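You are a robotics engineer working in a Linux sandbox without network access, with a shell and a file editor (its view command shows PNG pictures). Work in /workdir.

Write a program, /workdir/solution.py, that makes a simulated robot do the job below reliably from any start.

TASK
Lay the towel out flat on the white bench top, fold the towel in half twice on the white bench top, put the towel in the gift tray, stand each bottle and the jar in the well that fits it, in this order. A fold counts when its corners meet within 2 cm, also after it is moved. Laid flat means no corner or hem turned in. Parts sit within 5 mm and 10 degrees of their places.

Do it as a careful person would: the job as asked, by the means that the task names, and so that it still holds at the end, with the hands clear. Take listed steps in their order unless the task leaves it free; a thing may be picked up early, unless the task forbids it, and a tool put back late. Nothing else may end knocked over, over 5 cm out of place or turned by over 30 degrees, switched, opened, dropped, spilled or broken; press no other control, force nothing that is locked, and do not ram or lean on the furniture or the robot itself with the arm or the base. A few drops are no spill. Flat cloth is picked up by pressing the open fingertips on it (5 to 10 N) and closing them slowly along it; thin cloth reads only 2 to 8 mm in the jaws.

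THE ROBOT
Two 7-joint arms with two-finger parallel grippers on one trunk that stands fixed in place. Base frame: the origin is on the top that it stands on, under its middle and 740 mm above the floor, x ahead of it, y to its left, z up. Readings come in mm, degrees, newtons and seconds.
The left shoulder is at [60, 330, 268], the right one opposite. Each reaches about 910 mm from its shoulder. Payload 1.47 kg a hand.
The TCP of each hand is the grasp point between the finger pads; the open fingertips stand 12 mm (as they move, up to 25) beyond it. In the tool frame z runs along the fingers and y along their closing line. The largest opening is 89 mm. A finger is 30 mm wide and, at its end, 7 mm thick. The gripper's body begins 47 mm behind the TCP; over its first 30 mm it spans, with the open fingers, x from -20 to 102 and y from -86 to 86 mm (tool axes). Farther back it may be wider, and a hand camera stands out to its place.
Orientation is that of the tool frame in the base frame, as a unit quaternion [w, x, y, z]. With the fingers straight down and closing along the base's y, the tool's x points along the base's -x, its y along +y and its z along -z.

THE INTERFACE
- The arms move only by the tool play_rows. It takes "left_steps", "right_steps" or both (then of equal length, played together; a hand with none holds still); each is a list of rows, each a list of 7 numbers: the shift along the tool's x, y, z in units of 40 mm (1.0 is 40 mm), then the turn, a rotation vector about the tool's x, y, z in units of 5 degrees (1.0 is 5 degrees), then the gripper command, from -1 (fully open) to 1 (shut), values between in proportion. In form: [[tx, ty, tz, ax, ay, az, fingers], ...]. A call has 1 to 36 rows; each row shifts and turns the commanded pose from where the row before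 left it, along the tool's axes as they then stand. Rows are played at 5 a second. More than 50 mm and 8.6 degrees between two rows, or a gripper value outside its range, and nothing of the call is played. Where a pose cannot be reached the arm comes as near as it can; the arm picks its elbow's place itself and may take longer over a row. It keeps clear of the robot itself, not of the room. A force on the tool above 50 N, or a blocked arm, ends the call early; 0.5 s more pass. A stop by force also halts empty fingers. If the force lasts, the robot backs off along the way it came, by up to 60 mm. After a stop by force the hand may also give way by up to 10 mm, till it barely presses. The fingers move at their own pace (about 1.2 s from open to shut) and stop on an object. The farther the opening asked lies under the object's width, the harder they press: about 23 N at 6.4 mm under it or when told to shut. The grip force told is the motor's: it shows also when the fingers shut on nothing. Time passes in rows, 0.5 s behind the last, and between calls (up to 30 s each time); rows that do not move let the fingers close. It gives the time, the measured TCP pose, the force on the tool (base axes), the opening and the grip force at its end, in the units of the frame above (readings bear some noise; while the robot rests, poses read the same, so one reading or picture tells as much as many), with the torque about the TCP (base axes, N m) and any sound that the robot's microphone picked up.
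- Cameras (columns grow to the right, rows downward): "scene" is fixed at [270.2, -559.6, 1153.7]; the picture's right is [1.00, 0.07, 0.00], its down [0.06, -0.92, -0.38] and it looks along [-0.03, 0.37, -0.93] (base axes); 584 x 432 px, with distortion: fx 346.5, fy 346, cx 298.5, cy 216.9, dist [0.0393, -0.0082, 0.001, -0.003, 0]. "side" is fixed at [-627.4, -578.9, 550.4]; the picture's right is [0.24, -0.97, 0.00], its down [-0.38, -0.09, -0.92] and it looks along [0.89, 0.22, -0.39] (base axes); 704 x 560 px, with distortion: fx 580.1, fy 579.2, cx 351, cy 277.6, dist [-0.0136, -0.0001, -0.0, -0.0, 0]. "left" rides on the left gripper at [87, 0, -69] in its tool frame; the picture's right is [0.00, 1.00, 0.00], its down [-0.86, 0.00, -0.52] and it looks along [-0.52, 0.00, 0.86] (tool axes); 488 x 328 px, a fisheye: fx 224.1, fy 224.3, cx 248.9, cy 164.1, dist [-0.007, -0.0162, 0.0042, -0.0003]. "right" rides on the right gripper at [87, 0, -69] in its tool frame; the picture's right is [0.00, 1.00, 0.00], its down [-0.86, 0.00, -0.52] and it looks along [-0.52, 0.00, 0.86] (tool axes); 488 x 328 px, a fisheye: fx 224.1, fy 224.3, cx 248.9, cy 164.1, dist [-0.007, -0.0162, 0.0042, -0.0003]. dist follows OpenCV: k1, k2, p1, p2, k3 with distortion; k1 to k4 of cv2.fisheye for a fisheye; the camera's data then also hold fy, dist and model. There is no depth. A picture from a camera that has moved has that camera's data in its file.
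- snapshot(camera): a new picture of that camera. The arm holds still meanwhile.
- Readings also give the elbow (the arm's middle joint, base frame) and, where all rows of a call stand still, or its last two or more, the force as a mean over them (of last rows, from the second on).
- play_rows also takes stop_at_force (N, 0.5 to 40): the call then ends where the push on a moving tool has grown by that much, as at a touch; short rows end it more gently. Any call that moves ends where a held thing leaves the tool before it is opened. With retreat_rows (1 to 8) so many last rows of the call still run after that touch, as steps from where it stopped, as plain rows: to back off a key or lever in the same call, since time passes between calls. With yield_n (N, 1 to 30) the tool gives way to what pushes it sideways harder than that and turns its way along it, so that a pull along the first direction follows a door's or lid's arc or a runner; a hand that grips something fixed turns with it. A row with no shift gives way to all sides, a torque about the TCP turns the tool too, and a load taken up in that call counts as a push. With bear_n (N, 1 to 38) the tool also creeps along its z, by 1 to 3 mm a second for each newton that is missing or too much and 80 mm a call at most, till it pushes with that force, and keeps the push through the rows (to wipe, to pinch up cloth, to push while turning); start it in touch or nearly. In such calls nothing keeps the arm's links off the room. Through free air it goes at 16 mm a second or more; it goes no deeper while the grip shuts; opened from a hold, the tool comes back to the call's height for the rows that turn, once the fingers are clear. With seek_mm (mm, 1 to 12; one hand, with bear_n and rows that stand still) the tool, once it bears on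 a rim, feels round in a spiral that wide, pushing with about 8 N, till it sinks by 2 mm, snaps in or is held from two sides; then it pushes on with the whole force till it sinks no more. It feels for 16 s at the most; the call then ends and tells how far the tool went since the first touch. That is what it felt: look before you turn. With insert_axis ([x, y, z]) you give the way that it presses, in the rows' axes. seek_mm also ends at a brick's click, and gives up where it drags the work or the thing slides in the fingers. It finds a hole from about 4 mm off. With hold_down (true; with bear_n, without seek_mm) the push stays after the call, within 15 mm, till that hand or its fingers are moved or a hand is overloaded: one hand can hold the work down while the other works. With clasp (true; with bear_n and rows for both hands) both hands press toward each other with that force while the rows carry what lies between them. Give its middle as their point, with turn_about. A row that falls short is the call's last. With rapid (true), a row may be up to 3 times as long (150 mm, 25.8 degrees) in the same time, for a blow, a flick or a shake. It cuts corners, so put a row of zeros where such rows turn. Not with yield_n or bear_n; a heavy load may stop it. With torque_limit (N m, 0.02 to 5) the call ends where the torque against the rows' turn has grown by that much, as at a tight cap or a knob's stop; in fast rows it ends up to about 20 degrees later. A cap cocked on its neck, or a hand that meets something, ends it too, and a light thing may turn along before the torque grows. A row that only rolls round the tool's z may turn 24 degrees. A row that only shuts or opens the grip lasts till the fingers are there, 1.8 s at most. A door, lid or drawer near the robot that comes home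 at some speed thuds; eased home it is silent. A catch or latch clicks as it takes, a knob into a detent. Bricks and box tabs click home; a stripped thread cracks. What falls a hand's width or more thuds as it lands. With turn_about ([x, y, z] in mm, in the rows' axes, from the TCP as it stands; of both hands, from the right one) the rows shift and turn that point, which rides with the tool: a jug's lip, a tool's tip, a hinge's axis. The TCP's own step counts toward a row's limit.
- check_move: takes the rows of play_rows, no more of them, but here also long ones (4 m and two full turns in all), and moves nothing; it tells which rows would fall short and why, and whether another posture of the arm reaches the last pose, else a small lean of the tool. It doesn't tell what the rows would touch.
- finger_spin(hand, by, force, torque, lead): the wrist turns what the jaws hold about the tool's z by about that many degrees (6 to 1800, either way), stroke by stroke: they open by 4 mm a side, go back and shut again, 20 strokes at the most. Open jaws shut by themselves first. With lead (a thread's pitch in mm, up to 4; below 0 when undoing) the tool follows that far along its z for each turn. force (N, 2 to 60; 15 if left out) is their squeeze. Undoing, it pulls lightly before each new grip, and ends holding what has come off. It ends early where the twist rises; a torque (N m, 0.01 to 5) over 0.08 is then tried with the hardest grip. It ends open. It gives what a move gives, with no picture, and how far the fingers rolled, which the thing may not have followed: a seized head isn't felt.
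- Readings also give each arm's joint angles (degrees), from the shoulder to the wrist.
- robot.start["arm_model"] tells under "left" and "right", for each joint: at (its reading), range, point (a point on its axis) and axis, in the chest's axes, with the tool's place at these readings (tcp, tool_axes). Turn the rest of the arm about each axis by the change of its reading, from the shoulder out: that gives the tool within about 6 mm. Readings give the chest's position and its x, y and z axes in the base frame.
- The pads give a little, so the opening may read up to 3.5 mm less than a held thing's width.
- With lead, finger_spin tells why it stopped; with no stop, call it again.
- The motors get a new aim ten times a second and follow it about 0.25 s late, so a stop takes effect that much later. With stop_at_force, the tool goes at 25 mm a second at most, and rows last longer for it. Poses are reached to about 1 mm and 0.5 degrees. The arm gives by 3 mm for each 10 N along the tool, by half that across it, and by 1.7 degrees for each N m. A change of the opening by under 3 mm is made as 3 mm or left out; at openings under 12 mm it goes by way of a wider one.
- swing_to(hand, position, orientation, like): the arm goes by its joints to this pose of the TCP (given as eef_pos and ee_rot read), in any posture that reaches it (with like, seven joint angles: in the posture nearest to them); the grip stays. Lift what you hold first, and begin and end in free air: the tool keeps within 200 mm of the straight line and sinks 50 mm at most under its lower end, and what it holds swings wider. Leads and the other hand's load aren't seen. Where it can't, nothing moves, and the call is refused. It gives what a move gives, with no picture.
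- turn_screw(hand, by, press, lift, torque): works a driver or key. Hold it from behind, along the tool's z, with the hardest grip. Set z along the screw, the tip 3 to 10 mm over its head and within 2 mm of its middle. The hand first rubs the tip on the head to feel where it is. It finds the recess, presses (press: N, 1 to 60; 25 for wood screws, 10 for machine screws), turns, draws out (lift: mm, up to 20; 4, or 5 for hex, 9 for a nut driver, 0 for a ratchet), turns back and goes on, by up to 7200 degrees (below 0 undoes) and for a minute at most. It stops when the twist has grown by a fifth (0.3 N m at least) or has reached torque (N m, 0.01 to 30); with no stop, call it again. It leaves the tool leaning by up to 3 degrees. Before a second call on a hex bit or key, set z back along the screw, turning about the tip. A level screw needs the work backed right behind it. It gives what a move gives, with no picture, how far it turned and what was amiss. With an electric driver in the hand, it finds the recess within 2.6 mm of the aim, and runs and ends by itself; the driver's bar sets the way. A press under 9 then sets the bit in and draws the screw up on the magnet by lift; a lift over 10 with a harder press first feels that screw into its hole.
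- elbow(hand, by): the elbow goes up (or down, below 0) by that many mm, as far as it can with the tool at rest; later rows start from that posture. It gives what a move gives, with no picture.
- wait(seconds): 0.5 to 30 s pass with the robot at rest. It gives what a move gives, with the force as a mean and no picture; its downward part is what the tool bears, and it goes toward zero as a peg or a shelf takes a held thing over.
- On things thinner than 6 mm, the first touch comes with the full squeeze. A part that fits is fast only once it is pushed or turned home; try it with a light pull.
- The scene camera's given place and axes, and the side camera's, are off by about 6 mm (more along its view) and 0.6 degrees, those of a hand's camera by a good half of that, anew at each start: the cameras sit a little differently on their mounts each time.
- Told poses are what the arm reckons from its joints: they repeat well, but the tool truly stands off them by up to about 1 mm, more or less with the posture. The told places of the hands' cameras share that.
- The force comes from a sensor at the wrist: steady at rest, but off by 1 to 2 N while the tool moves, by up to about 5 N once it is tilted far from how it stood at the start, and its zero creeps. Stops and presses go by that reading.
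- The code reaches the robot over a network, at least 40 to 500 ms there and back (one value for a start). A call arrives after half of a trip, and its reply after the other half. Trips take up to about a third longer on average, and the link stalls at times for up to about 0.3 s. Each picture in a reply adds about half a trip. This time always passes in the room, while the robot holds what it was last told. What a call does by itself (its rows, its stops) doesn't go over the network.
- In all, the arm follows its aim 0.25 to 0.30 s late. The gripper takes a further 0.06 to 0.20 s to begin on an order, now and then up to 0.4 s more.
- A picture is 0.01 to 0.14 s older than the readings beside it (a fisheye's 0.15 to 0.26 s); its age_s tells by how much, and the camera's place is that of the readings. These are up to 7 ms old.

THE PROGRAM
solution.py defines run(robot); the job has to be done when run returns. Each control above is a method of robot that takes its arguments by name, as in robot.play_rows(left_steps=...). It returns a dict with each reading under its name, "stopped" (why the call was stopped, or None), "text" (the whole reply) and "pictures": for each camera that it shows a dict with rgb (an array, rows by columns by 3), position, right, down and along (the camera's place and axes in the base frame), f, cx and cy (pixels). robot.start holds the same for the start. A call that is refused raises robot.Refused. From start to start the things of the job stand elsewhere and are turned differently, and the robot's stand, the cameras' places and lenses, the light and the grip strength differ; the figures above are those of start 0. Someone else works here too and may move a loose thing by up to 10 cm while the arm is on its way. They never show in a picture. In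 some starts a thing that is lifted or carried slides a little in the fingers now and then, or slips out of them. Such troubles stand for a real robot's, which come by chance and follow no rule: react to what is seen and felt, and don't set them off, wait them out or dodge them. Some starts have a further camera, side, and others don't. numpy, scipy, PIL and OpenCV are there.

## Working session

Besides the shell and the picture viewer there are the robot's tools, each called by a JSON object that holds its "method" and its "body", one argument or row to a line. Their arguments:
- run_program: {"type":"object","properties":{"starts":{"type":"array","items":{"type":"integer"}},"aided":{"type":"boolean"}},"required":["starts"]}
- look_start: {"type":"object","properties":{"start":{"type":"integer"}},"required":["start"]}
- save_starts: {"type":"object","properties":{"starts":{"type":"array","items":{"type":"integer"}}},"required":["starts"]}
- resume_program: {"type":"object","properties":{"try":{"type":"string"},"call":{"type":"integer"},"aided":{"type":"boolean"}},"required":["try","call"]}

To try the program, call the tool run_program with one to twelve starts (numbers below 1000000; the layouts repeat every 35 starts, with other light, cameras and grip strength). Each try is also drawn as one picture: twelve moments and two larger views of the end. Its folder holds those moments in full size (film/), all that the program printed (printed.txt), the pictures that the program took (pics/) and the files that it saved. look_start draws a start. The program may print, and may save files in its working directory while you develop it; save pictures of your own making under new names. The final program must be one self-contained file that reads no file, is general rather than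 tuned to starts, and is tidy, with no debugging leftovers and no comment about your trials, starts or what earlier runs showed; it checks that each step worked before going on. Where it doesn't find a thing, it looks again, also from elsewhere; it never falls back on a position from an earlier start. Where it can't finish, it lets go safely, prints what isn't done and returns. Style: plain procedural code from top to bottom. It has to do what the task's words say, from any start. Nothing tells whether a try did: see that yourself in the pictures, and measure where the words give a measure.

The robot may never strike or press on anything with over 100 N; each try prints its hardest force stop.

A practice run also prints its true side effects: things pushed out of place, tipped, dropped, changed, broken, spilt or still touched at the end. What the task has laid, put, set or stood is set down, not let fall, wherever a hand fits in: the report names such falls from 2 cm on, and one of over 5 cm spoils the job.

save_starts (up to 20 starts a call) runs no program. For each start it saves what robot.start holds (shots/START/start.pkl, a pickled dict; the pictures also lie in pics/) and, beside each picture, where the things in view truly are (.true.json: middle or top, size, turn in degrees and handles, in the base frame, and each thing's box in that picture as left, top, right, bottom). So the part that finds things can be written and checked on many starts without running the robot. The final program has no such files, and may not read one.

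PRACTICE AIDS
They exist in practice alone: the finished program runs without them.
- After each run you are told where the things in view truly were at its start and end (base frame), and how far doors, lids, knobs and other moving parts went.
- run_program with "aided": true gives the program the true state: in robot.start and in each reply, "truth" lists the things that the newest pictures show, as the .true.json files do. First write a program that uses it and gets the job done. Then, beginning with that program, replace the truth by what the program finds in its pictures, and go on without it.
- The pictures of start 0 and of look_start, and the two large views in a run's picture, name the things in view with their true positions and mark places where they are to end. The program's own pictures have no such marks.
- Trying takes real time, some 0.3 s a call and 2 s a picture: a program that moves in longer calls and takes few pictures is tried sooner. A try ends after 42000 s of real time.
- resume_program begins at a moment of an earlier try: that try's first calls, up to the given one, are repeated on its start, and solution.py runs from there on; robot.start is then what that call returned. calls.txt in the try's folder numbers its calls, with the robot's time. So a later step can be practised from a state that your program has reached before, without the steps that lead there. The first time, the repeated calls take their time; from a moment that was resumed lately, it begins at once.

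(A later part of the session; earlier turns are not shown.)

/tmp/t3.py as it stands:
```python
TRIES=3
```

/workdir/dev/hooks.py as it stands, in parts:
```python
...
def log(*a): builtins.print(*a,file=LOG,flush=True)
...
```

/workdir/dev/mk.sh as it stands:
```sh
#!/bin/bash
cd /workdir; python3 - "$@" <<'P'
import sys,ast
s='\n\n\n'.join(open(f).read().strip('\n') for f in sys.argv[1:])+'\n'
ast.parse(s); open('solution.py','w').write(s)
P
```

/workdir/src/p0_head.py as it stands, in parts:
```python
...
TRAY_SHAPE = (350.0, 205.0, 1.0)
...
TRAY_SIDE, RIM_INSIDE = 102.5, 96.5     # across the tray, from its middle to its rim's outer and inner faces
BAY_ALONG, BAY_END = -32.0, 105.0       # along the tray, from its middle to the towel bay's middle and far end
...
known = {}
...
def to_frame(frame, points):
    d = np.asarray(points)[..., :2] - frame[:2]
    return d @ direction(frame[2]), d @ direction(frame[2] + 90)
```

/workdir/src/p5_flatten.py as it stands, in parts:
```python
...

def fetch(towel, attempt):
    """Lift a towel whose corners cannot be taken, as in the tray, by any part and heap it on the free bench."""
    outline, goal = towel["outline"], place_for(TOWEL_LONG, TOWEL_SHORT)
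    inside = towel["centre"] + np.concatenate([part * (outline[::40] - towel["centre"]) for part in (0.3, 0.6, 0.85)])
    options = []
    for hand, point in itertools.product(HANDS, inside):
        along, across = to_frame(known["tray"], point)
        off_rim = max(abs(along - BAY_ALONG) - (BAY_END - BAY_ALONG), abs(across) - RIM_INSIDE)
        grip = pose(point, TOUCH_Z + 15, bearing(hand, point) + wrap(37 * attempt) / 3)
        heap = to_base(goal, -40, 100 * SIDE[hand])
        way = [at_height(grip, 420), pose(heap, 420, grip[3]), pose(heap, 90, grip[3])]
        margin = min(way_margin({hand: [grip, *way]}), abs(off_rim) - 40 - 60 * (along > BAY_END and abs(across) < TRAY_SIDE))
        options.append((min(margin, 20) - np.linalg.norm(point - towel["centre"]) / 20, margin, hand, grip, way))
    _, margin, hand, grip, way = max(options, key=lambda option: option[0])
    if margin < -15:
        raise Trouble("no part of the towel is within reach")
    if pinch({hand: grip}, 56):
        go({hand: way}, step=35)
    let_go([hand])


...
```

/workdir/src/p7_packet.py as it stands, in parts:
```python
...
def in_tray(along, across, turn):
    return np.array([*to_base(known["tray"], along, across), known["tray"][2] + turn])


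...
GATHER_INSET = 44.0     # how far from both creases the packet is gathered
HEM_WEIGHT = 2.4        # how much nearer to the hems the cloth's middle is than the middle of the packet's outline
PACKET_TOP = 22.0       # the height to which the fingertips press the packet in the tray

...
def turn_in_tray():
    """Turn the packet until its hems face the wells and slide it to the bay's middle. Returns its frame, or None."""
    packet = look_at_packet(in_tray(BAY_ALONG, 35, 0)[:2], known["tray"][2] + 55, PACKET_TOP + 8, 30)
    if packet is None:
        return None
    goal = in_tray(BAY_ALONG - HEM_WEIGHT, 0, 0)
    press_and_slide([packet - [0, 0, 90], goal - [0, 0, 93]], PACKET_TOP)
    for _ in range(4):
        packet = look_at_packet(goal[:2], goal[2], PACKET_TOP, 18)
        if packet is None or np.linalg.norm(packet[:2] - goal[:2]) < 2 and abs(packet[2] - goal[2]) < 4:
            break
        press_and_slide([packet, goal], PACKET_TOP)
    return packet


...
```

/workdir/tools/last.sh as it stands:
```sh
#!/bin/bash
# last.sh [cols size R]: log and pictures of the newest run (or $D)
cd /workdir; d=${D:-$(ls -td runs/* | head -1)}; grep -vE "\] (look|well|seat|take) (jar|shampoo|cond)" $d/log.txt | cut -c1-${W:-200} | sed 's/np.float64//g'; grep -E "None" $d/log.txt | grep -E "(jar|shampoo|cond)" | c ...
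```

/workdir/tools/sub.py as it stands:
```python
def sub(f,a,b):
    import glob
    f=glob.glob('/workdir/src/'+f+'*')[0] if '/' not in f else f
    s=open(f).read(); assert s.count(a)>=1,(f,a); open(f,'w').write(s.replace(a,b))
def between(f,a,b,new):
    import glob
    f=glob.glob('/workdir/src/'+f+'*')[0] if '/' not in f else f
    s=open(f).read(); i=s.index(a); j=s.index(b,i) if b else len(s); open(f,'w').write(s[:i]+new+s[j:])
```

View /workdir/runs/100_start41/film.png

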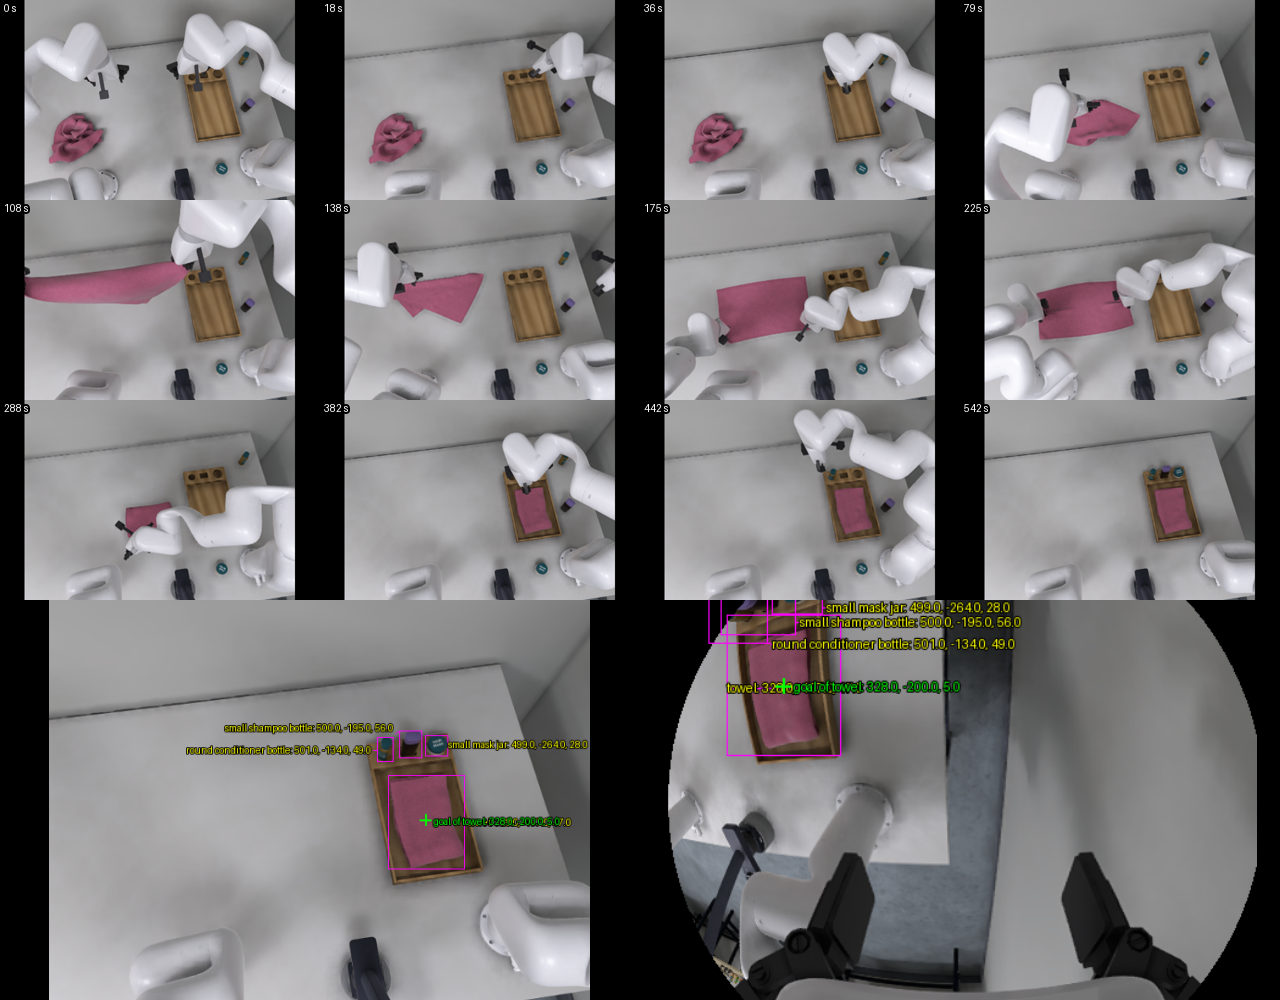

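```bash
cd /workdir && python3 - <<'E'
exec(open('tools/sub.py').read())
sub('p7','''HEM_WEIGHT = 2.4        # how much nearer to the hems the cloth's middle is than the middle of the packet's outline
''','''BULGE = (2.8, 1.3)      # how far the creases' bulge moves the middle of a packet's outline from the cloth's own middle
''')
sub('p7','in_tray(BAY_ALONG - HEM_WEIGHT, 0, 0)','in_tray(BAY_ALONG - BULGE[0], -BULGE[1], 0)')
between('p5','def fetch(towel','    outline, goal =','''def off_the_rim(point):
    """How far a point, in the bay or outside the tray, is from the tray's rim and its block of wells."""
    along, across = to_frame(known["tray"], point)
    inside = min(BAY_END - BAY_ALONG - abs(along - BAY_ALONG), RIM_INSIDE - abs(across))
    return max(inside, abs(along) - TRAY_SHAPE[0] / 2, abs(across) - TRAY_SIDE)


def fetch(towel, attempt):
    """Lift a towel whose corners cannot be taken, as in the tray, by any part and heap it on the free bench."""
''')
sub('p5','''        along, across = to_frame(known["tray"], point)
        off_rim = max(abs(along - BAY_ALONG) - (BAY_END - BAY_ALONG), abs(across) - RIM_INSIDE)
''','')
sub('p5','abs(off_rim) - 40 - 60 * (along > BAY_END and abs(across) < TRAY_SIDE))','off_the_rim(point) - 40)')
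E
dev/mk.sh src/p*.py dev/hooks.py /tmp/t3.py; cat > tools/batch.sh <<'E'
#!/bin/bash
# batch.sh NNN: short logs of a batch
cd /workdir; for d in runs/$1_*; do echo "== $d  spreads $(grep -c 'look area' $d/log.txt)"; D=$d W=${W:-170} tools/last.sh | grep -vE " (pinch True|let_go|tray|mount|plan1|gather True|landing|clear_hands|span|look area|packet True|end [-0-9]|take jar|take sham|take cond)" ; done; R=260 python3 tools/obsview.py view/a.png 14 140 top,corner runs/$1_*
E
chmod +x tools/batch.sh
```

```text
(no output)
```

{"method": "run_program", "body": {
  "starts": [42,60,50,37,69,51],
  "aided": true
}}

```text
start 42: the program ran to its end; ended at 565 s after 268 calls; force stops 0; side effects: none; picture: runs/101_start42/film.png
truly, at the start (base frame, mm): towel middle [340.0, 318.0, 22.0], its own corners [[337.0, 243.0, 3.0], [427.0, 339.0, 4.0], [243.0, 426.0, 3.0], [338.0, 195.0, 22.0]], 27% lying open; white bench top top [320.0, 50.0, 0.0], turned -90.0 degrees; tray top [328.0, -300.0, 5.0], turned -90.0 degrees; round conditioner bottle middle [301.0, -519.0, 44.0], turned -167.0 degrees; small shampoo bottle middle [201.0, -483.0, 51.0], turned 133.0 degrees; small mask jar middle [462.0, -464.0, 23.0], turned -17.0 degrees; gift tray middle [360.0, -300.0, 13.0], turned -90.0 degrees
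truly, at the end (base frame, mm): towel middle [329.0, -299.0, 18.0], its own corners [[429.0, -232.0, 14.0], [431.0, -229.0, 8.0], [421.0, -236.0, 25.0], [429.0, -232.0, 20.0]], 25% lying open; white bench top top [320.0, 50.0, 0.0], turned -90.0 degrees; tray top [328.0, -301.0, 5.0], turned -90.0 degrees; round conditioner bottle middle [500.0, -234.0, 49.0], turned 148.0 degrees; small shampoo bottle middle [501.0, -295.0, 56.0], turned -90.0 degrees; small mask jar middle [500.0, -363.0, 28.0], turned -92.0 degrees

start 60: the program ran to its end; ended at 536 s after 262 calls; force stops 0; side effects: none; picture: runs/101_start60/film.png
truly, at the start (base frame, mm): towel middle [274.0, 456.0, 20.0], its own corners [[295.0, 395.0, 3.0], [364.0, 497.0, 3.0], [184.0, 542.0, 3.0], [302.0, 379.0, 49.0]], 31% lying open; white bench top top [320.0, 200.0, 0.0], turned -90.0 degrees; tray top [328.0, -150.0, 5.0], turned -90.0 degrees; round conditioner bottle middle [232.0, -297.0, 44.0], turned -92.0 degrees; small shampoo bottle middle [170.0, -321.0, 51.0], turned 59.0 degrees; small mask jar middle [367.0, -337.0, 23.0], turned 119.0 degrees; gift tray middle [360.0, -150.0, 13.0], turned -90.0 degrees
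truly, at the end (base frame, mm): towel middle [326.0, -149.0, 17.0], its own corners [[430.0, -88.0, 8.0], [430.0, -90.0, 13.0], [432.0, -88.0, 19.0], [422.0, -89.0, 26.0]], 24% lying open; white bench top top [320.0, 200.0, 0.0], turned -90.0 degrees; tray top [328.0, -151.0, 5.0], turned -90.0 degrees; round conditioner bottle middle [499.0, -85.0, 49.0], turned -17.0 degrees; small shampoo bottle middle [500.0, -144.0, 56.0], turned 90.0 degrees; small mask jar middle [499.0, -214.0, 28.0], turned 30.0 degrees

start 50: the program ran to its end; ended at 480 s after 248 calls; force stops 0; side effects: none; picture: runs/101_start50/film.png
truly, at the start (base frame, mm): towel middle [396.0, 338.0, 21.0], its own corners [[415.0, 271.0, 3.0], [475.0, 381.0, 3.0], [272.0, 423.0, 3.0], [407.0, 219.0, 23.0]], 30% lying open; white bench top top [320.0, 100.0, 0.0], turned -90.0 degrees; tray top [328.0, -250.0, 5.0], turned -90.0 degrees; round conditioner bottle middle [497.0, -430.0, 44.0], turned 45.0 degrees; small shampoo bottle middle [276.0, -494.0, 51.0], turned -58.0 degrees; small mask jar middle [240.0, -421.0, 23.0], turned 106.0 degrees; gift tray middle [360.0, -250.0, 13.0], turned -90.0 degrees
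truly, at the end (base frame, mm): towel middle [328.0, -250.0, 17.0], its own corners [[428.0, -180.0, 8.0], [427.0, -185.0, 13.0], [425.0, -183.0, 19.0], [420.0, -186.0, 25.0]], 25% lying open; white bench top top [320.0, 100.0, 0.0], turned -90.0 degrees; tray top [328.0, -252.0, 5.0], turned -90.0 degrees; round conditioner bottle middle [499.0, -185.0, 49.0], turned -30.0 degrees; small shampoo bottle middle [500.0, -245.0, 56.0], turned -89.0 degrees; small mask jar middle [500.0, -316.0, 28.0], turned 107.0 degrees

start 37: the program ran to its end; ended at 1270 s after 711 calls; force stops 0; side effects: none; picture: runs/101_start37/film.png
truly, at the start (base frame, mm): towel middle [279.0, -8.0, 21.0], its own corners [[247.0, -84.0, 3.0], [358.0, 3.0, 3.0], [205.0, 133.0, 3.0], [263.0, -108.0, 41.0]], 28% lying open; white bench top top [270.0, -200.0, 0.0], turned -90.0 degrees; tray top [278.0, -550.0, 5.0], turned -90.0 degrees; round conditioner bottle middle [231.0, -705.0, 44.0], turned 61.0 degrees; small shampoo bottle middle [42.0, -653.0, 51.0], turned -20.0 degrees; small mask jar middle [137.0, -794.0, 23.0], turned 92.0 degrees
truly, at the end (base frame, mm): towel middle [290.0, -522.0, 16.0], its own corners [[382.0, -443.0, 8.0], [380.0, -445.0, 13.0], [383.0, -443.0, 18.0], [371.0, -448.0, 32.0]], 26% lying open; white bench top top [270.0, -200.0, 0.0], turned -90.0 degrees; tray top [288.0, -523.0, 5.0], turned -80.0 degrees; round conditioner bottle middle [446.0, -423.0, 51.0], turned 36.0 degrees; small shampoo bottle middle [452.0, -470.0, 62.0], turned -79.0 degrees; small mask jar middle [467.0, -558.0, 28.0], turned 88.0 degrees; gift tray middle [319.0, -517.0, 13.0], turned -80.0 degrees
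Not done: standing the bottles and the jar in their wells (not in its well: the conditioner bottle and the shampoo bottle).

start 69: the program ran to its end; ended at 942 s after 677 calls; force stops 0; side effects: none; picture: runs/101_start69/film.png
truly, at the start (base frame, mm): towel middle [137.0, 114.0, 20.0], its own corners [[198.0, 91.0, 3.0], [144.0, 203.0, 4.0], [-9.0, 67.0, 3.0], [240.0, 44.0, 23.0]], 27% lying open; white bench top top [262.0, -92.0, 0.0], turned -45.0 degrees; tray top [515.0, -334.0, 5.0], turned -45.0 degrees; round conditioner bottle middle [623.0, -504.0, 44.0], turned 139.0 degrees; small shampoo bottle middle [737.0, -365.0, 51.0], turned -10.0 degrees; small mask jar middle [381.0, -573.0, 23.0], turned -168.0 degrees; gift tray middle [537.0, -311.0, 13.0], turned -45.0 degrees
truly, at the end (base frame, mm): towel middle [505.0, -303.0, 17.0], its own corners [[514.0, -189.0, 30.0], [520.0, -181.0, 17.0], [514.0, -183.0, 13.0], [506.0, -183.0, 10.0]], 26% lying open; white bench top top [262.0, -92.0, 0.0], turned -45.0 degrees; tray top [505.0, -305.0, 5.0], turned -36.0 degrees; round conditioner bottle middle [548.0, -123.0, 51.0], turned 117.0 degrees; small shampoo bottle middle [587.0, -153.0, 63.0], turned -37.0 degrees; small mask jar middle [658.0, -203.0, 28.0], turned -145.0 degrees
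Not done: standing the bottles and the jar in their wells (not in its well: the conditioner bottle and the shampoo bottle).

start 51: the program ran to its end; ended at 870 s after 372 calls; force stops 0; side effects: none; picture: runs/101_start51/film.png
truly, at the start (base frame, mm): towel middle [377.0, -36.0, 20.0], its own corners [[394.0, -100.0, 3.0], [470.0, -2.0, 3.0], [277.0, 62.0, 3.0], [370.0, -157.0, 21.0]], 33% lying open; white bench top top [320.0, -250.0, 0.0], turned -90.0 degrees; tray top [328.0, -600.0, 5.0], turned -90.0 degrees; round conditioner bottle middle [473.0, -796.0, 44.0], turned 88.0 degrees; small shampoo bottle middle [266.0, -814.0, 51.0], turned 71.0 degrees; small mask jar middle [90.0, -712.0, 23.0], turned -76.0 degrees
truly, at the end (base frame, mm): towel middle [326.0, -596.0, 17.0], its own corners [[424.0, -525.0, 8.0], [425.0, -530.0, 14.0], [432.0, -542.0, 19.0], [418.0, -542.0, 32.0]], 26% lying open; white bench top top [320.0, -250.0, 0.0], turned -90.0 degrees; tray top [328.0, -602.0, 5.0], turned -90.0 degrees; round conditioner bottle middle [501.0, -534.0, 49.0], turned 43.0 degrees; small shampoo bottle middle [500.0, -595.0, 56.0], turned 90.0 degrees; small mask jar middle [500.0, -665.0, 28.0], turned -75.0 degrees; gift tray middle [360.0, -602.0, 13.0], turned -90.0 degrees
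```

```bash
cd /workdir; tools/batch.sh 101
```

```text
== runs/101_start37  spreads 6
[c117 332s] strip True len 443 w 136..140 [[-99, 508, 4], [-105, 507, 9], [-99, 120, 53], [-96, 95, 38]]
[c124 355s] take_end True r [279, -447, 54, 0] gap 6.7/8N F[0, 1, 0] [[-99, 508, 4], [-105, 507, 9], [-97, 114, 57], [-95, 90, 41]]
[c126 359s] aim [-42.5, 485.0, 40.0] [[-101, 493, 4], [-107, 492, 9], [-74, 319, 218], [-98, 266, 216]]
[c131 372s] FOLD2 [[-101, 498, 3], [-106, 498, 7], [-112, 507, 10], [-109, 492, 29]] 15
[c137 380s] #10 stagger 10.5 ([[0, 0, 3], [0, 5, 7], [9, 11, 10], [-6, 8, 29]], 15)
[c146 411s] CARRY True [[-31, 142, 3], [-33, 140, 12], [-33, 144, 17], [-43, 139, 45]] 12
[c152 424s]  slide [9.4, -33.8, -57.0] [[67, 66, 8], [65, 65, 13], [69, 66, 18], [56, 63, 32]] 13
[c158 436s]  slide [3.1, 0.1, -0.9] [[70, 66, 8], [68, 65, 13], [72, 66, 18], [59, 63, 32]] 13
[c163 444s] #14 stagger 11.0 ([[0, 0, 8], [-2, -1, 13], [2, 0, 18], [-11, -3, 32]], 13)
[c163 444s] PACK True 13
   SHORT [c243 589s] right hand out of reach, approached as far as the arm can: row 5 (row 5: the arm can't take that pose from this posture; short by 0.0 mm and 0.0 degr
   STOP [c246 609s] stopped in row 5 (right hand): it sank and bears again, or is held from two sides; the commanded pose is now the measured one
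   STOP [c249 621s] stopped in row 5 (right hand): it sank and bears again, or is held from two sides; the commanded pose is now the measured one
[c377 780s] Traceback (most recent call last):
  File "solution.py", line 1987, in logged
    try: return step()
                ~~~~^^
  File "solution.py", line 1818, in stand_containers
    raise Trouble(f"not in its well: the {' and the '.join(missing)}")
<run_path>.Trouble: not in its well: the shampoo bottle

[c541 1024s] Traceback (most recent call last):
  File "solution.py", line 1987, in logged
    try: return step()
                ~~~~^^
  File "solution.py", line 1818, in stand_containers
    raise Trouble(f"not in its well: the {' and the '.join(missing)}")
<run_path>.Trouble: not in its well: the conditioner bottle and the shampoo bottle

[c705 1261s] Traceback (most recent call last):
  File "solution.py", line 1987, in logged
    try: return step()
                ~~~~^^
  File "solution.py", line 1818, in stand_containers
    raise Trouble(f"not in its well: the {' and the '.join(missing)}")
<run_path>.Trouble: not in its well: the conditioner bottle and the shampoo bottle

[c388 798s] look conditioner bottle None ([446.0, -423.0, 51.0], 36.0, 10)
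min wall 434 453
== runs/101_start42  spreads 5
[c16 26s] STILL WOUND right [-17.7, -1.4, 37.0, 117.9, -14.4, 68.5, 114.5]
[c110 278s] strip True len 436 w 134..139 [[-100, 508, 8], [-98, 504, 3], [-101, 105, 48], [-103, 111, 51]]
[c115 295s] take_end True r [326, -196, 54, 0] gap 6.8/7N F[0, 1, 0] [[-100, 508, 8], [-98, 504, 3], [-100, 101, 49], [-101, 109, 53]]
[c117 299s] aim [-40.4, 379.9, 40.0] [[-104, 388, 8], [-102, 385, 3], [-99, 166, 220], [-104, 178, 224]]
[c122 310s] FOLD2 [[-105, 396, 8], [-103, 393, 3], [-108, 396, 19], [-109, 402, 13]] 11
[c128 318s] #9 stagger 6.0 ([[0, 0, 3], [3, 2, 8], [9, 6, 13], [3, 5, 19]], 11)
[c136 343s] CARRY True [[-37, 148, 9], [-39, 148, 3], [-40, 141, 27], [-37, 147, 16]] 8
[c144 355s]  slide [0.0, -36.1, -64.8] [[69, 68, 14], [71, 71, 8], [61, 64, 25], [69, 68, 20]] 12
[c148 361s] #12 stagger 12.1 ([[0, 0, 8], [-2, -3, 14], [-2, -3, 20], [-10, -7, 25]], 12)
[c148 361s] PACK True 12
[c184 416s] STILL WOUND right [73.4, -0.2, -46.0, 117.0, -15.8, 67.8, 112.0]
   STOP [c218 470s] stopped in row 11 (right hand): the held thing left the tool; the commanded pose is now the measured one
[c241 518s] ASIDE shampoo bottle [330.2, -486.9, 41.0, -135.1, 65.0, 0.0] ([316.0, -501.0, 51.0], -43.0, 0)
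[c224 482s] look shampoo bottle None ([379.0, -451.0, 13.0], 130.0, 90)
min wall 413 219
== runs/101_start50  spreads 4
[c110 234s] strip True len 452 w 137..142 [[-101, 505, 3], [-104, 506, 8], [-105, 88, 46], [-100, 78, 36]]
[c117 247s]  slide [-0.0, 6.0, 0.0] [[-101, 505, 3], [-104, 506, 8], [-104, 113, 47], [-98, 98, 47]] 408
[c123 267s] take_end True r [329, -147, 54, 0] gap 7.3/7N F[0, 1, 0] [[-101, 505, 3], [-104, 506, 8], [-103, 110, 51], [-97, 98, 51]]
[c125 270s] aim [-40.9, 384.8, 30.0] [[-101, 391, 3], [-104, 392, 8], [-105, 183, 220], [-100, 173, 221]]
[c130 281s] FOLD2 [[-100, 399, 3], [-104, 402, 8], [-111, 404, 13], [-108, 404, 20]] 12
[c134 287s] #9 stagger 3.9 ([[0, 0, 3], [3, 4, 8], [5, 11, 13], [5, 8, 20]], 12)
[c143 315s] CARRY True [[-27, 149, 3], [-24, 144, 11], [-29, 147, 19], [-29, 144, 32]] 6
[c151 328s]  slide [3.7, -37.8, -56.2] [[67, 71, 8], [66, 66, 13], [64, 68, 19], [59, 65, 25]] 10
[c155 334s] #12 stagger 6.7 ([[0, 0, 8], [-1, -5, 13], [-3, -3, 19], [-8, -6, 25]], 10)
[c155 334s] PACK True 10
min wall 511 183
== runs/101_start51  spreads 13
[c87 226s] strip True len 440 w 134..137 [[-99, 120, 39], [-98, 111, 35], [-101, 514, 3], [-100, 517, 12]]
[c92 241s] take_end True r [329, -496, 54, 0] gap 6.5/6N F[0, 1, 0] [[-100, 117, 40], [-98, 108, 36], [-101, 514, 3], [-100, 517, 12]]
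[c94 245s] aim [-40.1, 506.3, 40.0] [[-101, 285, 212], [-97, 261, 202], [-103, 509, 3], [-101, 512, 12]]
[c99 256s] FOLD2 [[-110, 518, 12], [-110, 507, 18], [-102, 514, 3], [-101, 518, 8]] 14
[c105 264s] #8 stagger 10.0 ([[0, 0, 3], [4, -1, 8], [4, 8, 12], [-7, 8, 18]], 14)
[c112 289s] CARRY True [[-30, 146, 19], [-42, 135, 34], [-31, 151, 3], [-26, 146, 11]] 19
[c118 300s]  slide [1.4, -39.3, -60.7] [[65, 63, 19], [48, 62, 25], [67, 70, 8], [67, 64, 14]] 21
[c124 311s]  slide [-2.5, 1.7, -3.7] [[66, 60, 19], [50, 61, 25], [69, 68, 8], [69, 61, 14]] 20
[c131 326s] #12 stagger 21.2 ([[0, 0, 8], [0, -7, 14], [-3, -8, 19], [-19, -7, 25]], 20)
[c131 326s] PACK False 20
[c143 351s] fetch
[c152 376s]  pinch False r [304, -20, 57, 46] gap 0.0/20N F[0, -1, 0]
   STOP [c163 399s] stopped in row 14 (right hand): the held thing left the tool; the commanded pose is now the measured one
[c176 438s]  pinch False r [305, -156, 55, 34] gap 0.0/0N F[-1, -1, 0]
   STOP [c248 631s] stopped in row 11 (right hand): the held thing left the tool; the commanded pose is now the measured one
[c260 662s] strip True len 448 w 135..139 [[-101, 503, 3], [-100, 505, 8], [-96, 93, 48], [-95, 80, 33]]
[c265 684s] take_end True r [329, -495, 54, 0] gap 6.5/9N F[0, 0, 0] [[-101, 503, 3], [-100, 505, 8], [-96, 109, 49], [-95, 93, 45]]
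[c267 687s] aim [-37.4, 496.6, 40.0] [[-101, 500, 3], [-100, 503, 8], [-94, 289, 222], [-94, 258, 217]]
[c272 699s] FOLD2 [[-102, 505, 3], [-101, 508, 8], [-102, 516, 11], [-103, 507, 28]] 11
[c278 706s] #26 stagger 10.0 ([[0, 0, 3], [3, -1, 8], [11, 0, 11], [2, 1, 28]], 11)
[c285 733s] CARRY True [[-43, 145, 3], [-39, 142, 13], [-26, 144, 22], [-37, 138, 48]] 17
[c291 744s]  slide [0.2, -32.7, -62.0] [[65, 75, 8], [66, 70, 14], [73, 58, 19], [59, 58, 32]] 19
[c295 749s] #29 stagger 12.5 ([[0, 0, 8], [1, -5, 14], [8, -17, 19], [-6, -17, 32]], 19)
[c295 749s] PACK True 19
min wall 469 452
== runs/101_start60  spreads 4
[c103 244s] strip True len 452 w 134..139 [[-101, 506, 3], [-105, 505, 10], [-102, 77, 40], [-96, 79, 32]]
[c110 257s]  slide [-0.0, 7.9, 0.0] [[-101, 506, 3], [-105, 505, 11], [-101, 105, 51], [-96, 100, 43]] 406
[c116 276s] take_end True r [328, -47, 54, 0] gap 8.1/4N F[1, 1, 0] [[-101, 506, 3], [-105, 505, 11], [-100, 99, 54], [-96, 95, 46]]
[c118 280s] aim [-42.8, 337.7, 20.0] [[-101, 346, 3], [-105, 345, 10], [-99, 143, 221], [-94, 129, 214]]
[c123 292s] FOLD2 [[-101, 352, 3], [-105, 351, 8], [-113, 358, 12], [-109, 347, 21]] 13
[c127 297s] #9 stagger 10.6 ([[0, 0, 3], [-1, 4, 8], [6, 12, 12], [-5, 8, 21]], 13)
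[c135 325s] CARRY True [[-44, 141, 10], [-42, 141, 21], [-45, 144, 26], [-53, 133, 40]] 14
[c143 338s]  slide [23.5, -31.8, -56.3] [[66, 60, 8], [66, 57, 13], [69, 60, 19], [58, 59, 26]] 11
[c151 352s]  slide [4.0, 1.5, 0.8] [[70, 62, 8], [70, 59, 13], [72, 62, 19], [62, 61, 26]] 10
[c158 363s] #13 stagger 10.0 ([[0, 0, 8], [0, -3, 13], [2, 0, 19], [-8, -1, 26]], 10)
[c158 363s] PACK True 10
[c233 489s] ASIDE shampoo bottle [331.1, -336.0, 80.1, -1.3, -24.0, 0.0] ([332.0, -336.0, 51.0], 59.0, 0)
min wall 493 81
== runs/101_start69  spreads 4
[c93 207s] strip True len 447 w 136..139 [[-40, 84, 33], [-38, 96, 50], [-42, 509, 8], [-38, 505, 3]]
[c99 225s] take_end True r [486, -216, 54, 45] gap 8.1/4N F[-1, 0, 0] [[-39, 96, 43], [-36, 114, 51], [-42, 509, 8], [-38, 505, 3]]
[c101 228s] aim [26.1, 401.9, 40.0] [[-39, 177, 215], [-33, 213, 219], [-42, 409, 8], [-38, 405, 3]]
[c106 240s] FOLD2 [[-46, 416, 25], [-41, 423, 12], [-42, 416, 8], [-37, 413, 3]] 11
[c111 245s] #8 stagger 5.0 ([[0, 0, 3], [3, 4, 8], [11, 4, 12], [3, 8, 25]], 11)
[c118 271s] CARRY True [[1, 135, 49], [8, 138, 26], [2, 137, 15], [-2, 137, 9]] 11
[c124 284s]  slide [11.8, -30.2, -48.9] [[65, 62, 30], [76, 62, 18], [70, 65, 14], [66, 71, 11]] 13
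[c130 294s]  slide [1.0, 2.0, -0.2] [[67, 62, 30], [77, 62, 18], [72, 66, 14], [68, 72, 11]] 13
[c134 301s] #12 stagger 9.8 ([[0, 0, 11], [4, -6, 14], [9, -9, 18], [-1, -9, 30]], 13)
[c134 301s] PACK True 13
   STOP [c227 439s] stopped in row 5 (right hand): it sank and bears again, or is held from two sides; the commanded pose is now the measured one
[c343 553s] Traceback (most recent call last):
  File "solution.py", line 1987, in logged
    try: return step()
                ~~~~^^
  File "solution.py", line 1818, in stand_containers
    raise Trouble(f"not in its well: the {' and the '.join(missing)}")
<run_path>.Trouble: not in its well: the shampoo bottle

[c507 739s] Traceback (most recent call last):
  File "solution.py", line 1987, in logged
    try: return step()
                ~~~~^^
  File "solution.py", line 1818, in stand_containers
    raise Trouble(f"not in its well: the {' and the '.join(missing)}")
<run_path>.Trouble: not in its well: the conditioner bottle and the shampoo bottle

[c671 932s] Traceback (most recent call last):
  File "solution.py", line 1987, in logged
    try: return step()
                ~~~~^^
  File "solution.py", line 1818, in stand_containers
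    raise Trouble(f"not in its well: the {' and the '.join(missing)}")
<run_path>.Trouble: not in its well: the conditioner bottle and the shampoo bottle

[c354 567s] look conditioner bottle None ([548.0, -123.0, 51.0], 117.0, 10)
min wall 221 503
```

View /workdir/view/a.png

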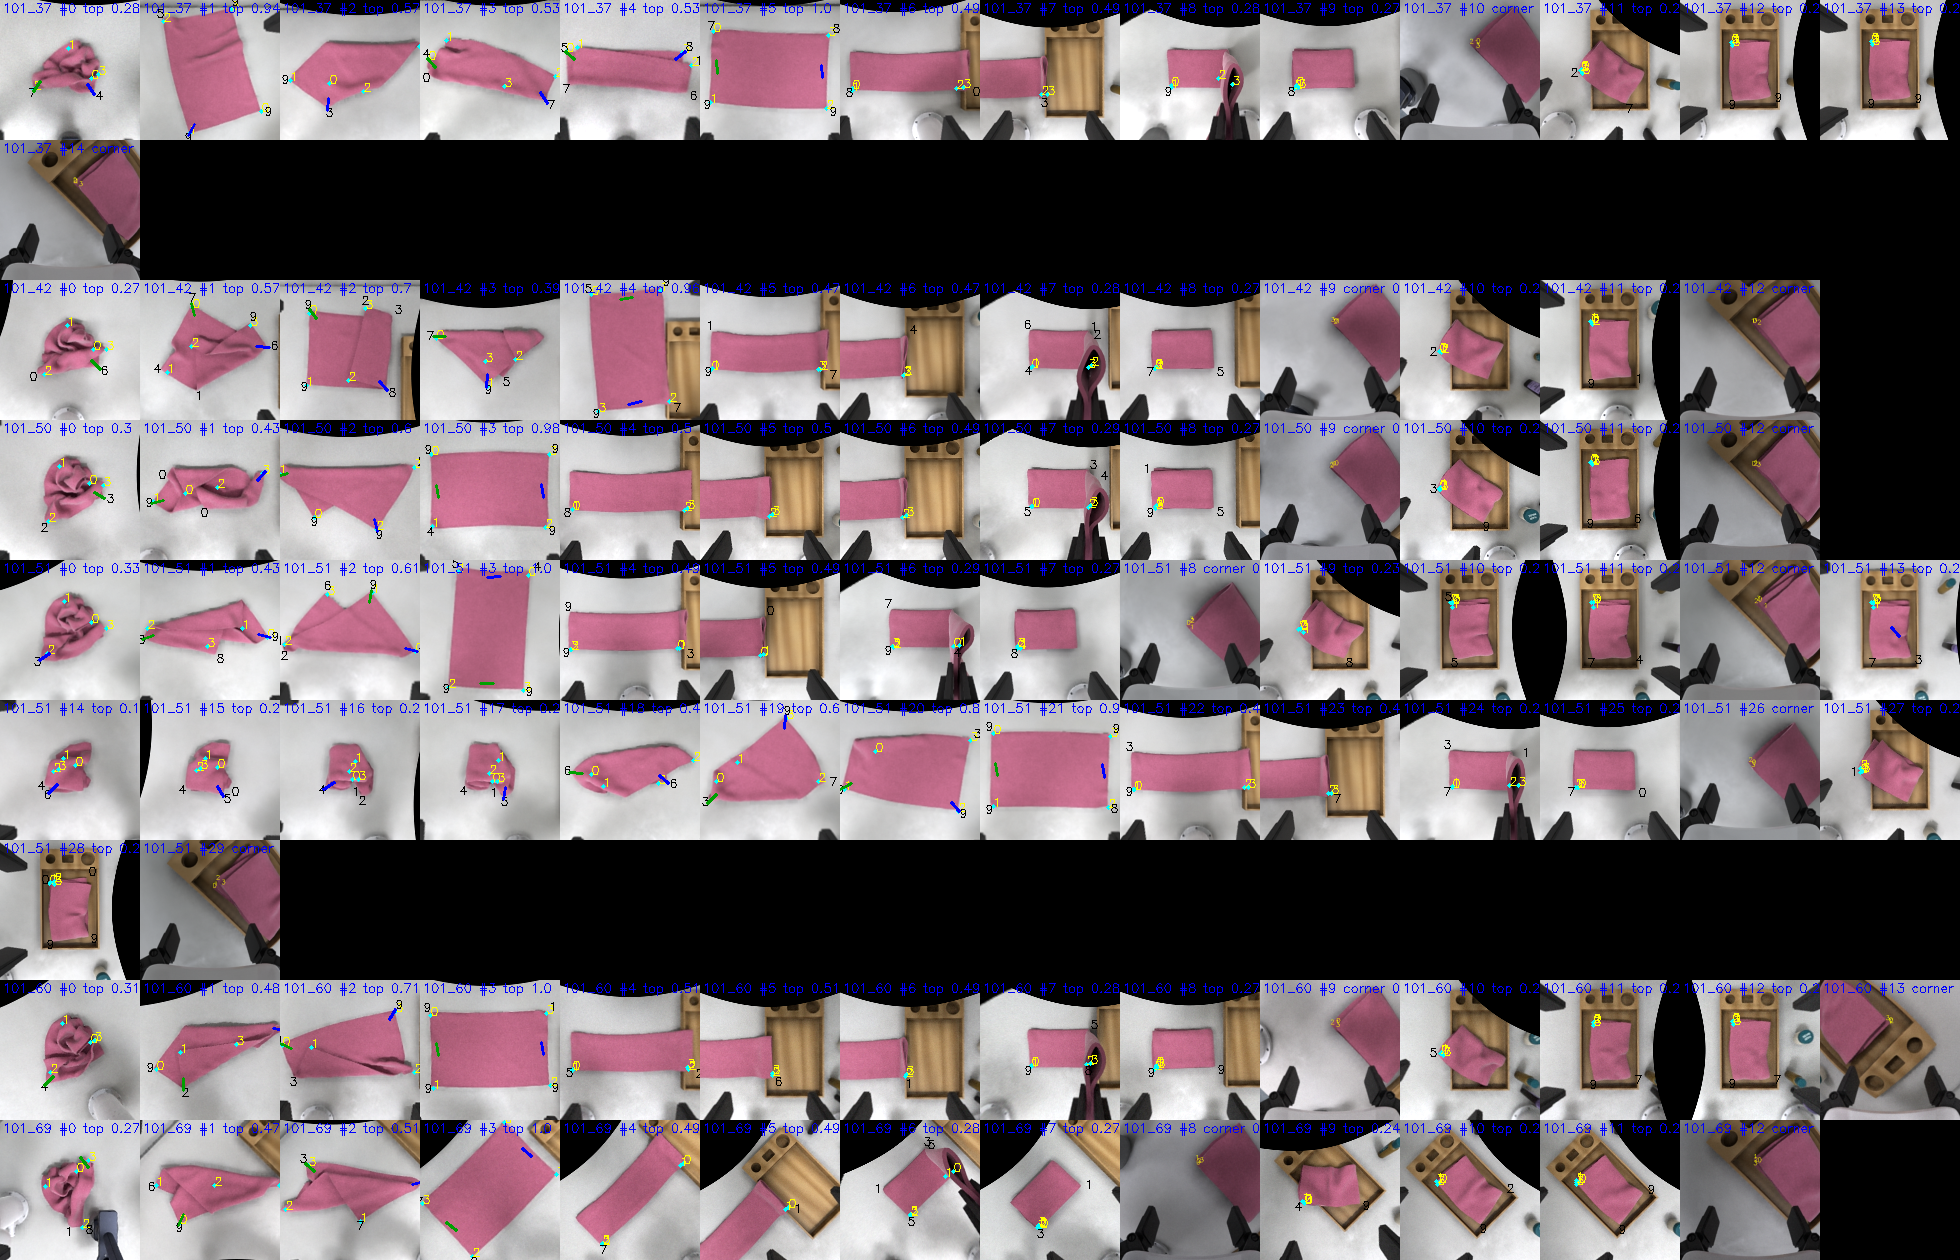

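```bash
cd /workdir; grep -E "^\[c2[2-7]. |c24. " runs/101_start37/log.txt | cut -c1-330; grep -E "^(23[6-9]|24.|25[0-4]) " runs/101_start37/joints.txt | sed 's/(.l.*(.r./r/' | cut -c1-150; echo; grep -E "^\[c2[0-5]. |c22. " runs/101_start69/log.txt | cut -c1-230;  grep -E "^(22.|23[0-4]) " runs/101_start69/joints.txt | sed 's/(.l.*(.r./r/' | cut -c1-150
```

```text
[c227 558s] take shampoo bottle ([41.9, -654.0, 74.0, -18.9, 0.0, 0.0], 26.0, 180, 'm', 32.0, 'ahead', -0.3) r [42, -654, 95, -19] gap 25.3/26N F[0, 0, -1]
[c239 582s] well shampoo bottle [452.4, -463.0, 99.4] [452.6, -463.8, 103.3] ([444.0, -427.0, 229.0], -81.0, 11)
   SHORT [c243 589s] right hand out of reach, approached as far as the arm can: row 5 (row 5: the arm can't take that pose from this posture; short by 0.0 mm and 0.0 degrees)
   STOP [c246 609s] stopped in row 5 (right hand): it sank and bears again, or is held from two sides; the commanded pose is now the measured one
   STOP [c249 621s] stopped in row 5 (right hand): it sank and bears again, or is held from two sides; the commanded pose is now the measured one
[c250 630s] seat shampoo bottle r [452, -468, 92, -80] gap 41.6/0N F[0, 0, 0]
[c257 639s] look shampoo bottle ([448.5, -449.0, 100.3], 26.0, 0) ([452.0, -470.0, 62.0], -79.0, 34)
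[c259 641s] look shampoo bottle ([448.5, -449.0, 100.8], 26.0, 0) ([452.0, -470.0, 62.0], -79.0, 34)
[c264 649s] take shampoo bottle None r [448, -449, 221, -79] gap 88.8/0N F[0, 0, 0]
[c267 652s] look shampoo bottle ([448.5, -449.0, 100.0], 26.0, 0) ([452.0, -470.0, 62.0], -79.0, 34)
[c269 654s] look shampoo bottle ([448.5, -448.7, 100.2], 26.0, 0) ([452.0, -470.0, 62.0], -79.0, 34)
[c274 662s] take shampoo bottle None r [448, -450, 220, -80] gap 88.8/0N F[0, 0, 0]
[c277 665s] look shampoo bottle ([448.1, -449.0, 100.0], 26.0, 0) ([452.0, -470.0, 62.0], -79.0, 34)
[c279 667s] look shampoo bottle ([448.7, -448.5, 100.5], 26.0, 0) ([452.0, -470.0, 62.0], -79.0, 34)
236 play_ 579s real 1361 r, [443, -425, 117], [93, 14, -107, 141, 19, 44, 51]) wall [770, 583]
238 play_ 582s real 1365 r, [443, -425, 260], [103, 28, -127, 126, 23, 72, 46]) wall [770, 614]
240 play_ 586s real 1370 r, [453, -463, 118], [80, 4, -99, 137, 7, 43, 56]) wall [770, 576]
241 play_ 587s real 1371 r, [451, -463, 118], [81, 6, -100, 137, 8, 43, 55]) wall [770, 576]
242 play_ 589s real 1373 r, [453, -462, 105], [81, -4, -99, 138, -6, 41, 66]) wall [770, 583]
243 play_ 606s real 1402 r, [451, -463, 101], [79, -5, -97, 139, -8, 40, 69]) wall [770, 586]
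244 play_ 608s real 1404 r, [451, -463, 104], [80, -6, -98, 137, -9, 42, 69]) wall [770, 586]
245 play_ 609s real 1406 r, [452, -463, 101], [81, -7, -100, 138, -11, 41, 70]) wall [770, 586]
246 play_ 618s real 1421 r, [447, -460, 95], [79, -6, -98, 140, -10, 39, 68]) wall [770, 586]
247 play_ 619s real 1423 r, [452, -467, 99], [83, -9, -102, 137, -13, 41, 71]) wall [770, 586]
248 play_ 621s real 1424 r, [452, -467, 99], [83, -9, -102, 137, -13, 41, 71]) wall [770, 586]
249 play_ 628s real 1439 r, [452, -467, 91], [85, -10, -105, 138, -16, 40, 72]) wall [770, 585]
250 play_ 630s real 1441 r, [452, -468, 91], [85, -10, -105, 138, -16, 40, 72]) wall [770, 585]
251 play_ 632s real 1442 r, [451, -468, 189], [48, -18, -64, 131, -19, 58, 76]) wall [770, 577]
252 play_ 634s real 1443 r, [440, -398, 218], [43, -24, -41, 137, -34, 64, 99]) wall [770, 577]
254 play_ 635s real 1445 r, [439, -398, 229], [42, -25, -40, 136, -34, 66, 98]) wall [770, 575]

[c201 399s] look jar ([682.2, -258.2, 0.1], 5.0, 0) ([682.0, -258.0, 28.0], -154.0, 0)
[c203 401s] look shampoo bottle ([736.7, -365.3, -9.6], 0.0, 0) ([737.0, -365.0, 51.0], -10.0, 0)
[c211 415s] take shampoo bottle ([736.7, -365.3, 74.0, -9.6, 0.0, 0.0], 26.0, 180, 'm', 19.1, 'ahead', 0.0) r [736, -366, 94, -10] gap 25.2/16N F[0, 0, 0]
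[c223 432s] well shampoo bottle [590.7, -156.1, 142.2] [591.6, -156.2, 145.5] ([558.0, -133.0, 237.0], -38.0, 16)
   STOP [c227 439s] stopped in row 5 (right hand): it sank and bears again, or is held from two sides; the commanded pose is now the measured one
[c228 459s] seat shampoo bottle r [587, -154, 86, -37] gap 40.8/0N F[-1, 0, 1]
[c233 464s] look shampoo bottle ([567.5, -139.7, 142.9], 26.0, 0) ([587.0, -153.0, 63.0], -37.0, 36)
[c235 465s] look shampoo bottle ([567.3, -139.2, 141.8], 26.0, 0) ([587.0, -153.0, 63.0], -37.0, 36)
[c240 470s] take shampoo bottle None r [567, -139, 220, -38] gap 88.4/0N F[-1, 0, 0]
[c243 472s] look shampoo bottle ([567.4, -139.4, 143.1], 26.0, 0) ([587.0, -153.0, 63.0], -37.0, 36)
[c245 473s] look shampoo bottle ([567.5, -139.0, 143.6], 26.0, 0) ([587.0, -153.0, 63.0], -37.0, 36)
[c250 478s] take shampoo bottle None r [568, -139, 220, -36] gap 88.4/0N F[-1, 0, 0]
[c253 480s] look shampoo bottle ([567.1, -139.2, 143.4], 26.0, 0) ([587.0, -153.0, 63.0], -37.0, 36)
[c255 481s] look shampoo bottle ([567.6, -139.5, 142.9], 26.0, 0) ([587.0, -153.0, 63.0], -37.0, 36)
220 play_ 430s real 958 r, [556, -132, 118], [35, 19, -15, 111, 6, 49, 55]) wall [240, 588]
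222 play_ 432s real 961 r, [556, -132, 260], [35, 11, -15, 97, 3, 70, 57]) wall [240, 626]
224 play_ 436s real 966 r, [591, -156, 118], [30, 24, -14, 104, 7, 51, 51]) wall [240, 573]
225 play_ 437s real 967 r, [590, -156, 118], [30, 24, -13, 104, 7, 52, 50]) wall [240, 573]
226 play_ 439s real 969 r, [590, -155, 96], [30, 26, -13, 105, 8, 49, 50]) wall [240, 565]
227 play_ 457s real 1001 r, [586, -153, 86], [30, 25, -12, 107, 7, 46, 50]) wall [240, 566]
228 play_ 459s real 1002 r, [587, -154, 86], [30, 26, -12, 107, 7, 46, 50]) wall [240, 565]
229 play_ 461s real 1003 r, [587, -153, 191], [30, 17, -13, 101, 4, 60, 52]) wall [240, 600]
230 play_ 462s real 1004 r, [541, -111, 216], [42, 8, -13, 111, -14, 56, 78]) wall [240, 639]
232 play_ 464s real 1006 r, [518, -98, 238], [44, 4, -12, 111, -15, 60, 79]) wall [241, 656]
234 play_ 465s real 1008 r, [516, -97, 238], [44, 4, -11, 112, -15, 59, 79]) wall [239, 658]
```

```bash
cd /workdir && grep -E "^(22[5-9]|23[0-7]) " runs/101_start37/joints.txt | sed 's/(.l.*(.r./r/' | cut -c1-150; grep -E "^(21[1-9]|220) " runs/101_start69/joints.txt | sed 's/(.l.*(.r./r/' | cut -c1-150; ls runs/101_start37/pics | grep png | awk -F_ '$1>225 && $1<275' | tr '\n' ' '; echo;  ls runs/101_start69/pics | grep png | awk -F_ '$1>210 && $1<260' | tr '\n' ' '; grep -E "well" runs/101_start{37,69}/log.txt | grep -v Trouble | cut -c1-200
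```

```text
225 play_ 555s real 1325 r, [42, -654, 74], [-19, -42, -78, 153, -55, 52, -34]) wall [770, 676]
226 play_ 557s real 1327 r, [42, -654, 74], [-19, -42, -78, 153, -55, 52, -34]) wall [770, 676]
227 play_ 558s real 1328 r, [42, -653, 94], [-22, -45, -73, 152, -53, 57, -35]) wall [770, 689]
228 play_ 565s real 1336 r, [450, -482, 117], [79, 0, -101, 136, 0, 43, 67]) wall [770, 581]
230 play_ 568s real 1340 r, [449, -482, 260], [92, 22, -121, 122, 20, 71, 51]) wall [770, 588]
232 play_ 572s real 1348 r, [448, -451, 117], [86, 10, -103, 139, 13, 43, 57]) wall [770, 576]
234 play_ 575s real 1352 r, [448, -451, 260], [98, 25, -124, 124, 21, 71, 48]) wall [770, 603]
236 play_ 579s real 1361 r, [443, -425, 117], [93, 14, -107, 141, 19, 44, 51]) wall [770, 583]
211 play_ 415s real 933 r, [736, -365, 94], [3, 50, -10, 64, 8, 65, 2]) wall [240, 544]
212 play_ 420s real 940 r, [586, -162, 117], [32, 23, -16, 106, 8, 51, 57]) wall [240, 575]
214 play_ 422s real 942 r, [586, -163, 259], [32, 15, -17, 92, 4, 72, 59]) wall [240, 611]
216 play_ 425s real 948 r, [572, -146, 118], [32, 21, -14, 108, 6, 50, 56]) wall [240, 582]
218 play_ 427s real 951 r, [572, -146, 259], [32, 13, -14, 94, 3, 72, 58]) wall [240, 617]
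220 play_ 430s real 958 r, [556, -132, 118], [35, 19, -15, 111, 6, 49, 55]) wall [240, 588]
226_right.png 233_right.png 235_right.png 242_right.png 248_right.png 255_right.png 259_right.png 263_right.png 269_right.png 272_right.png 274_right.png 
214_right.png 216_right.png 218_right.png 222_right.png 229_right.png 236_right.png 238_right.png 242_right.png 249_right.png 251_right.png 253_right.png 255_right.png 257_right.png 259_right.png runs/101_start37/log.txt:[c188 485s] well conditioner bottle [449.9, -485.8, 90.5] [449.5, -486.2, 90.5] ([449.0, -421.0, 86.0], 30.0, 1)
runs/101_start37/log.txt:[c209 524s] well jar [450.3, -615.7, 90.5] [450.4, -615.9, 90.5] ([450.0, -548.0, 67.0], 78.0, 0)
runs/101_start37/log.txt:[c239 582s] well shampoo bottle [452.4, -463.0, 99.4] [452.6, -463.8, 103.3] ([444.0, -427.0, 229.0], -81.0, 11)
runs/101_start69/log.txt:[c159 339s] well conditioner bottle [589.5, -165.3, 134.9] [589.7, -166.6, 134.9] ([544.0, -120.0, 87.0], 109.0, 0)
runs/101_start69/log.txt:[c194 388s] well jar [681.8, -258.0, 134.9] [680.9, -258.1, 134.9] ([617.0, -240.0, 68.0], -154.0, 0)
runs/101_start69/log.txt:[c223 432s] well shampoo bottle [590.7, -156.1, 142.2] [591.6, -156.2, 145.5] ([558.0, -133.0, 237.0], -38.0, 16)
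```

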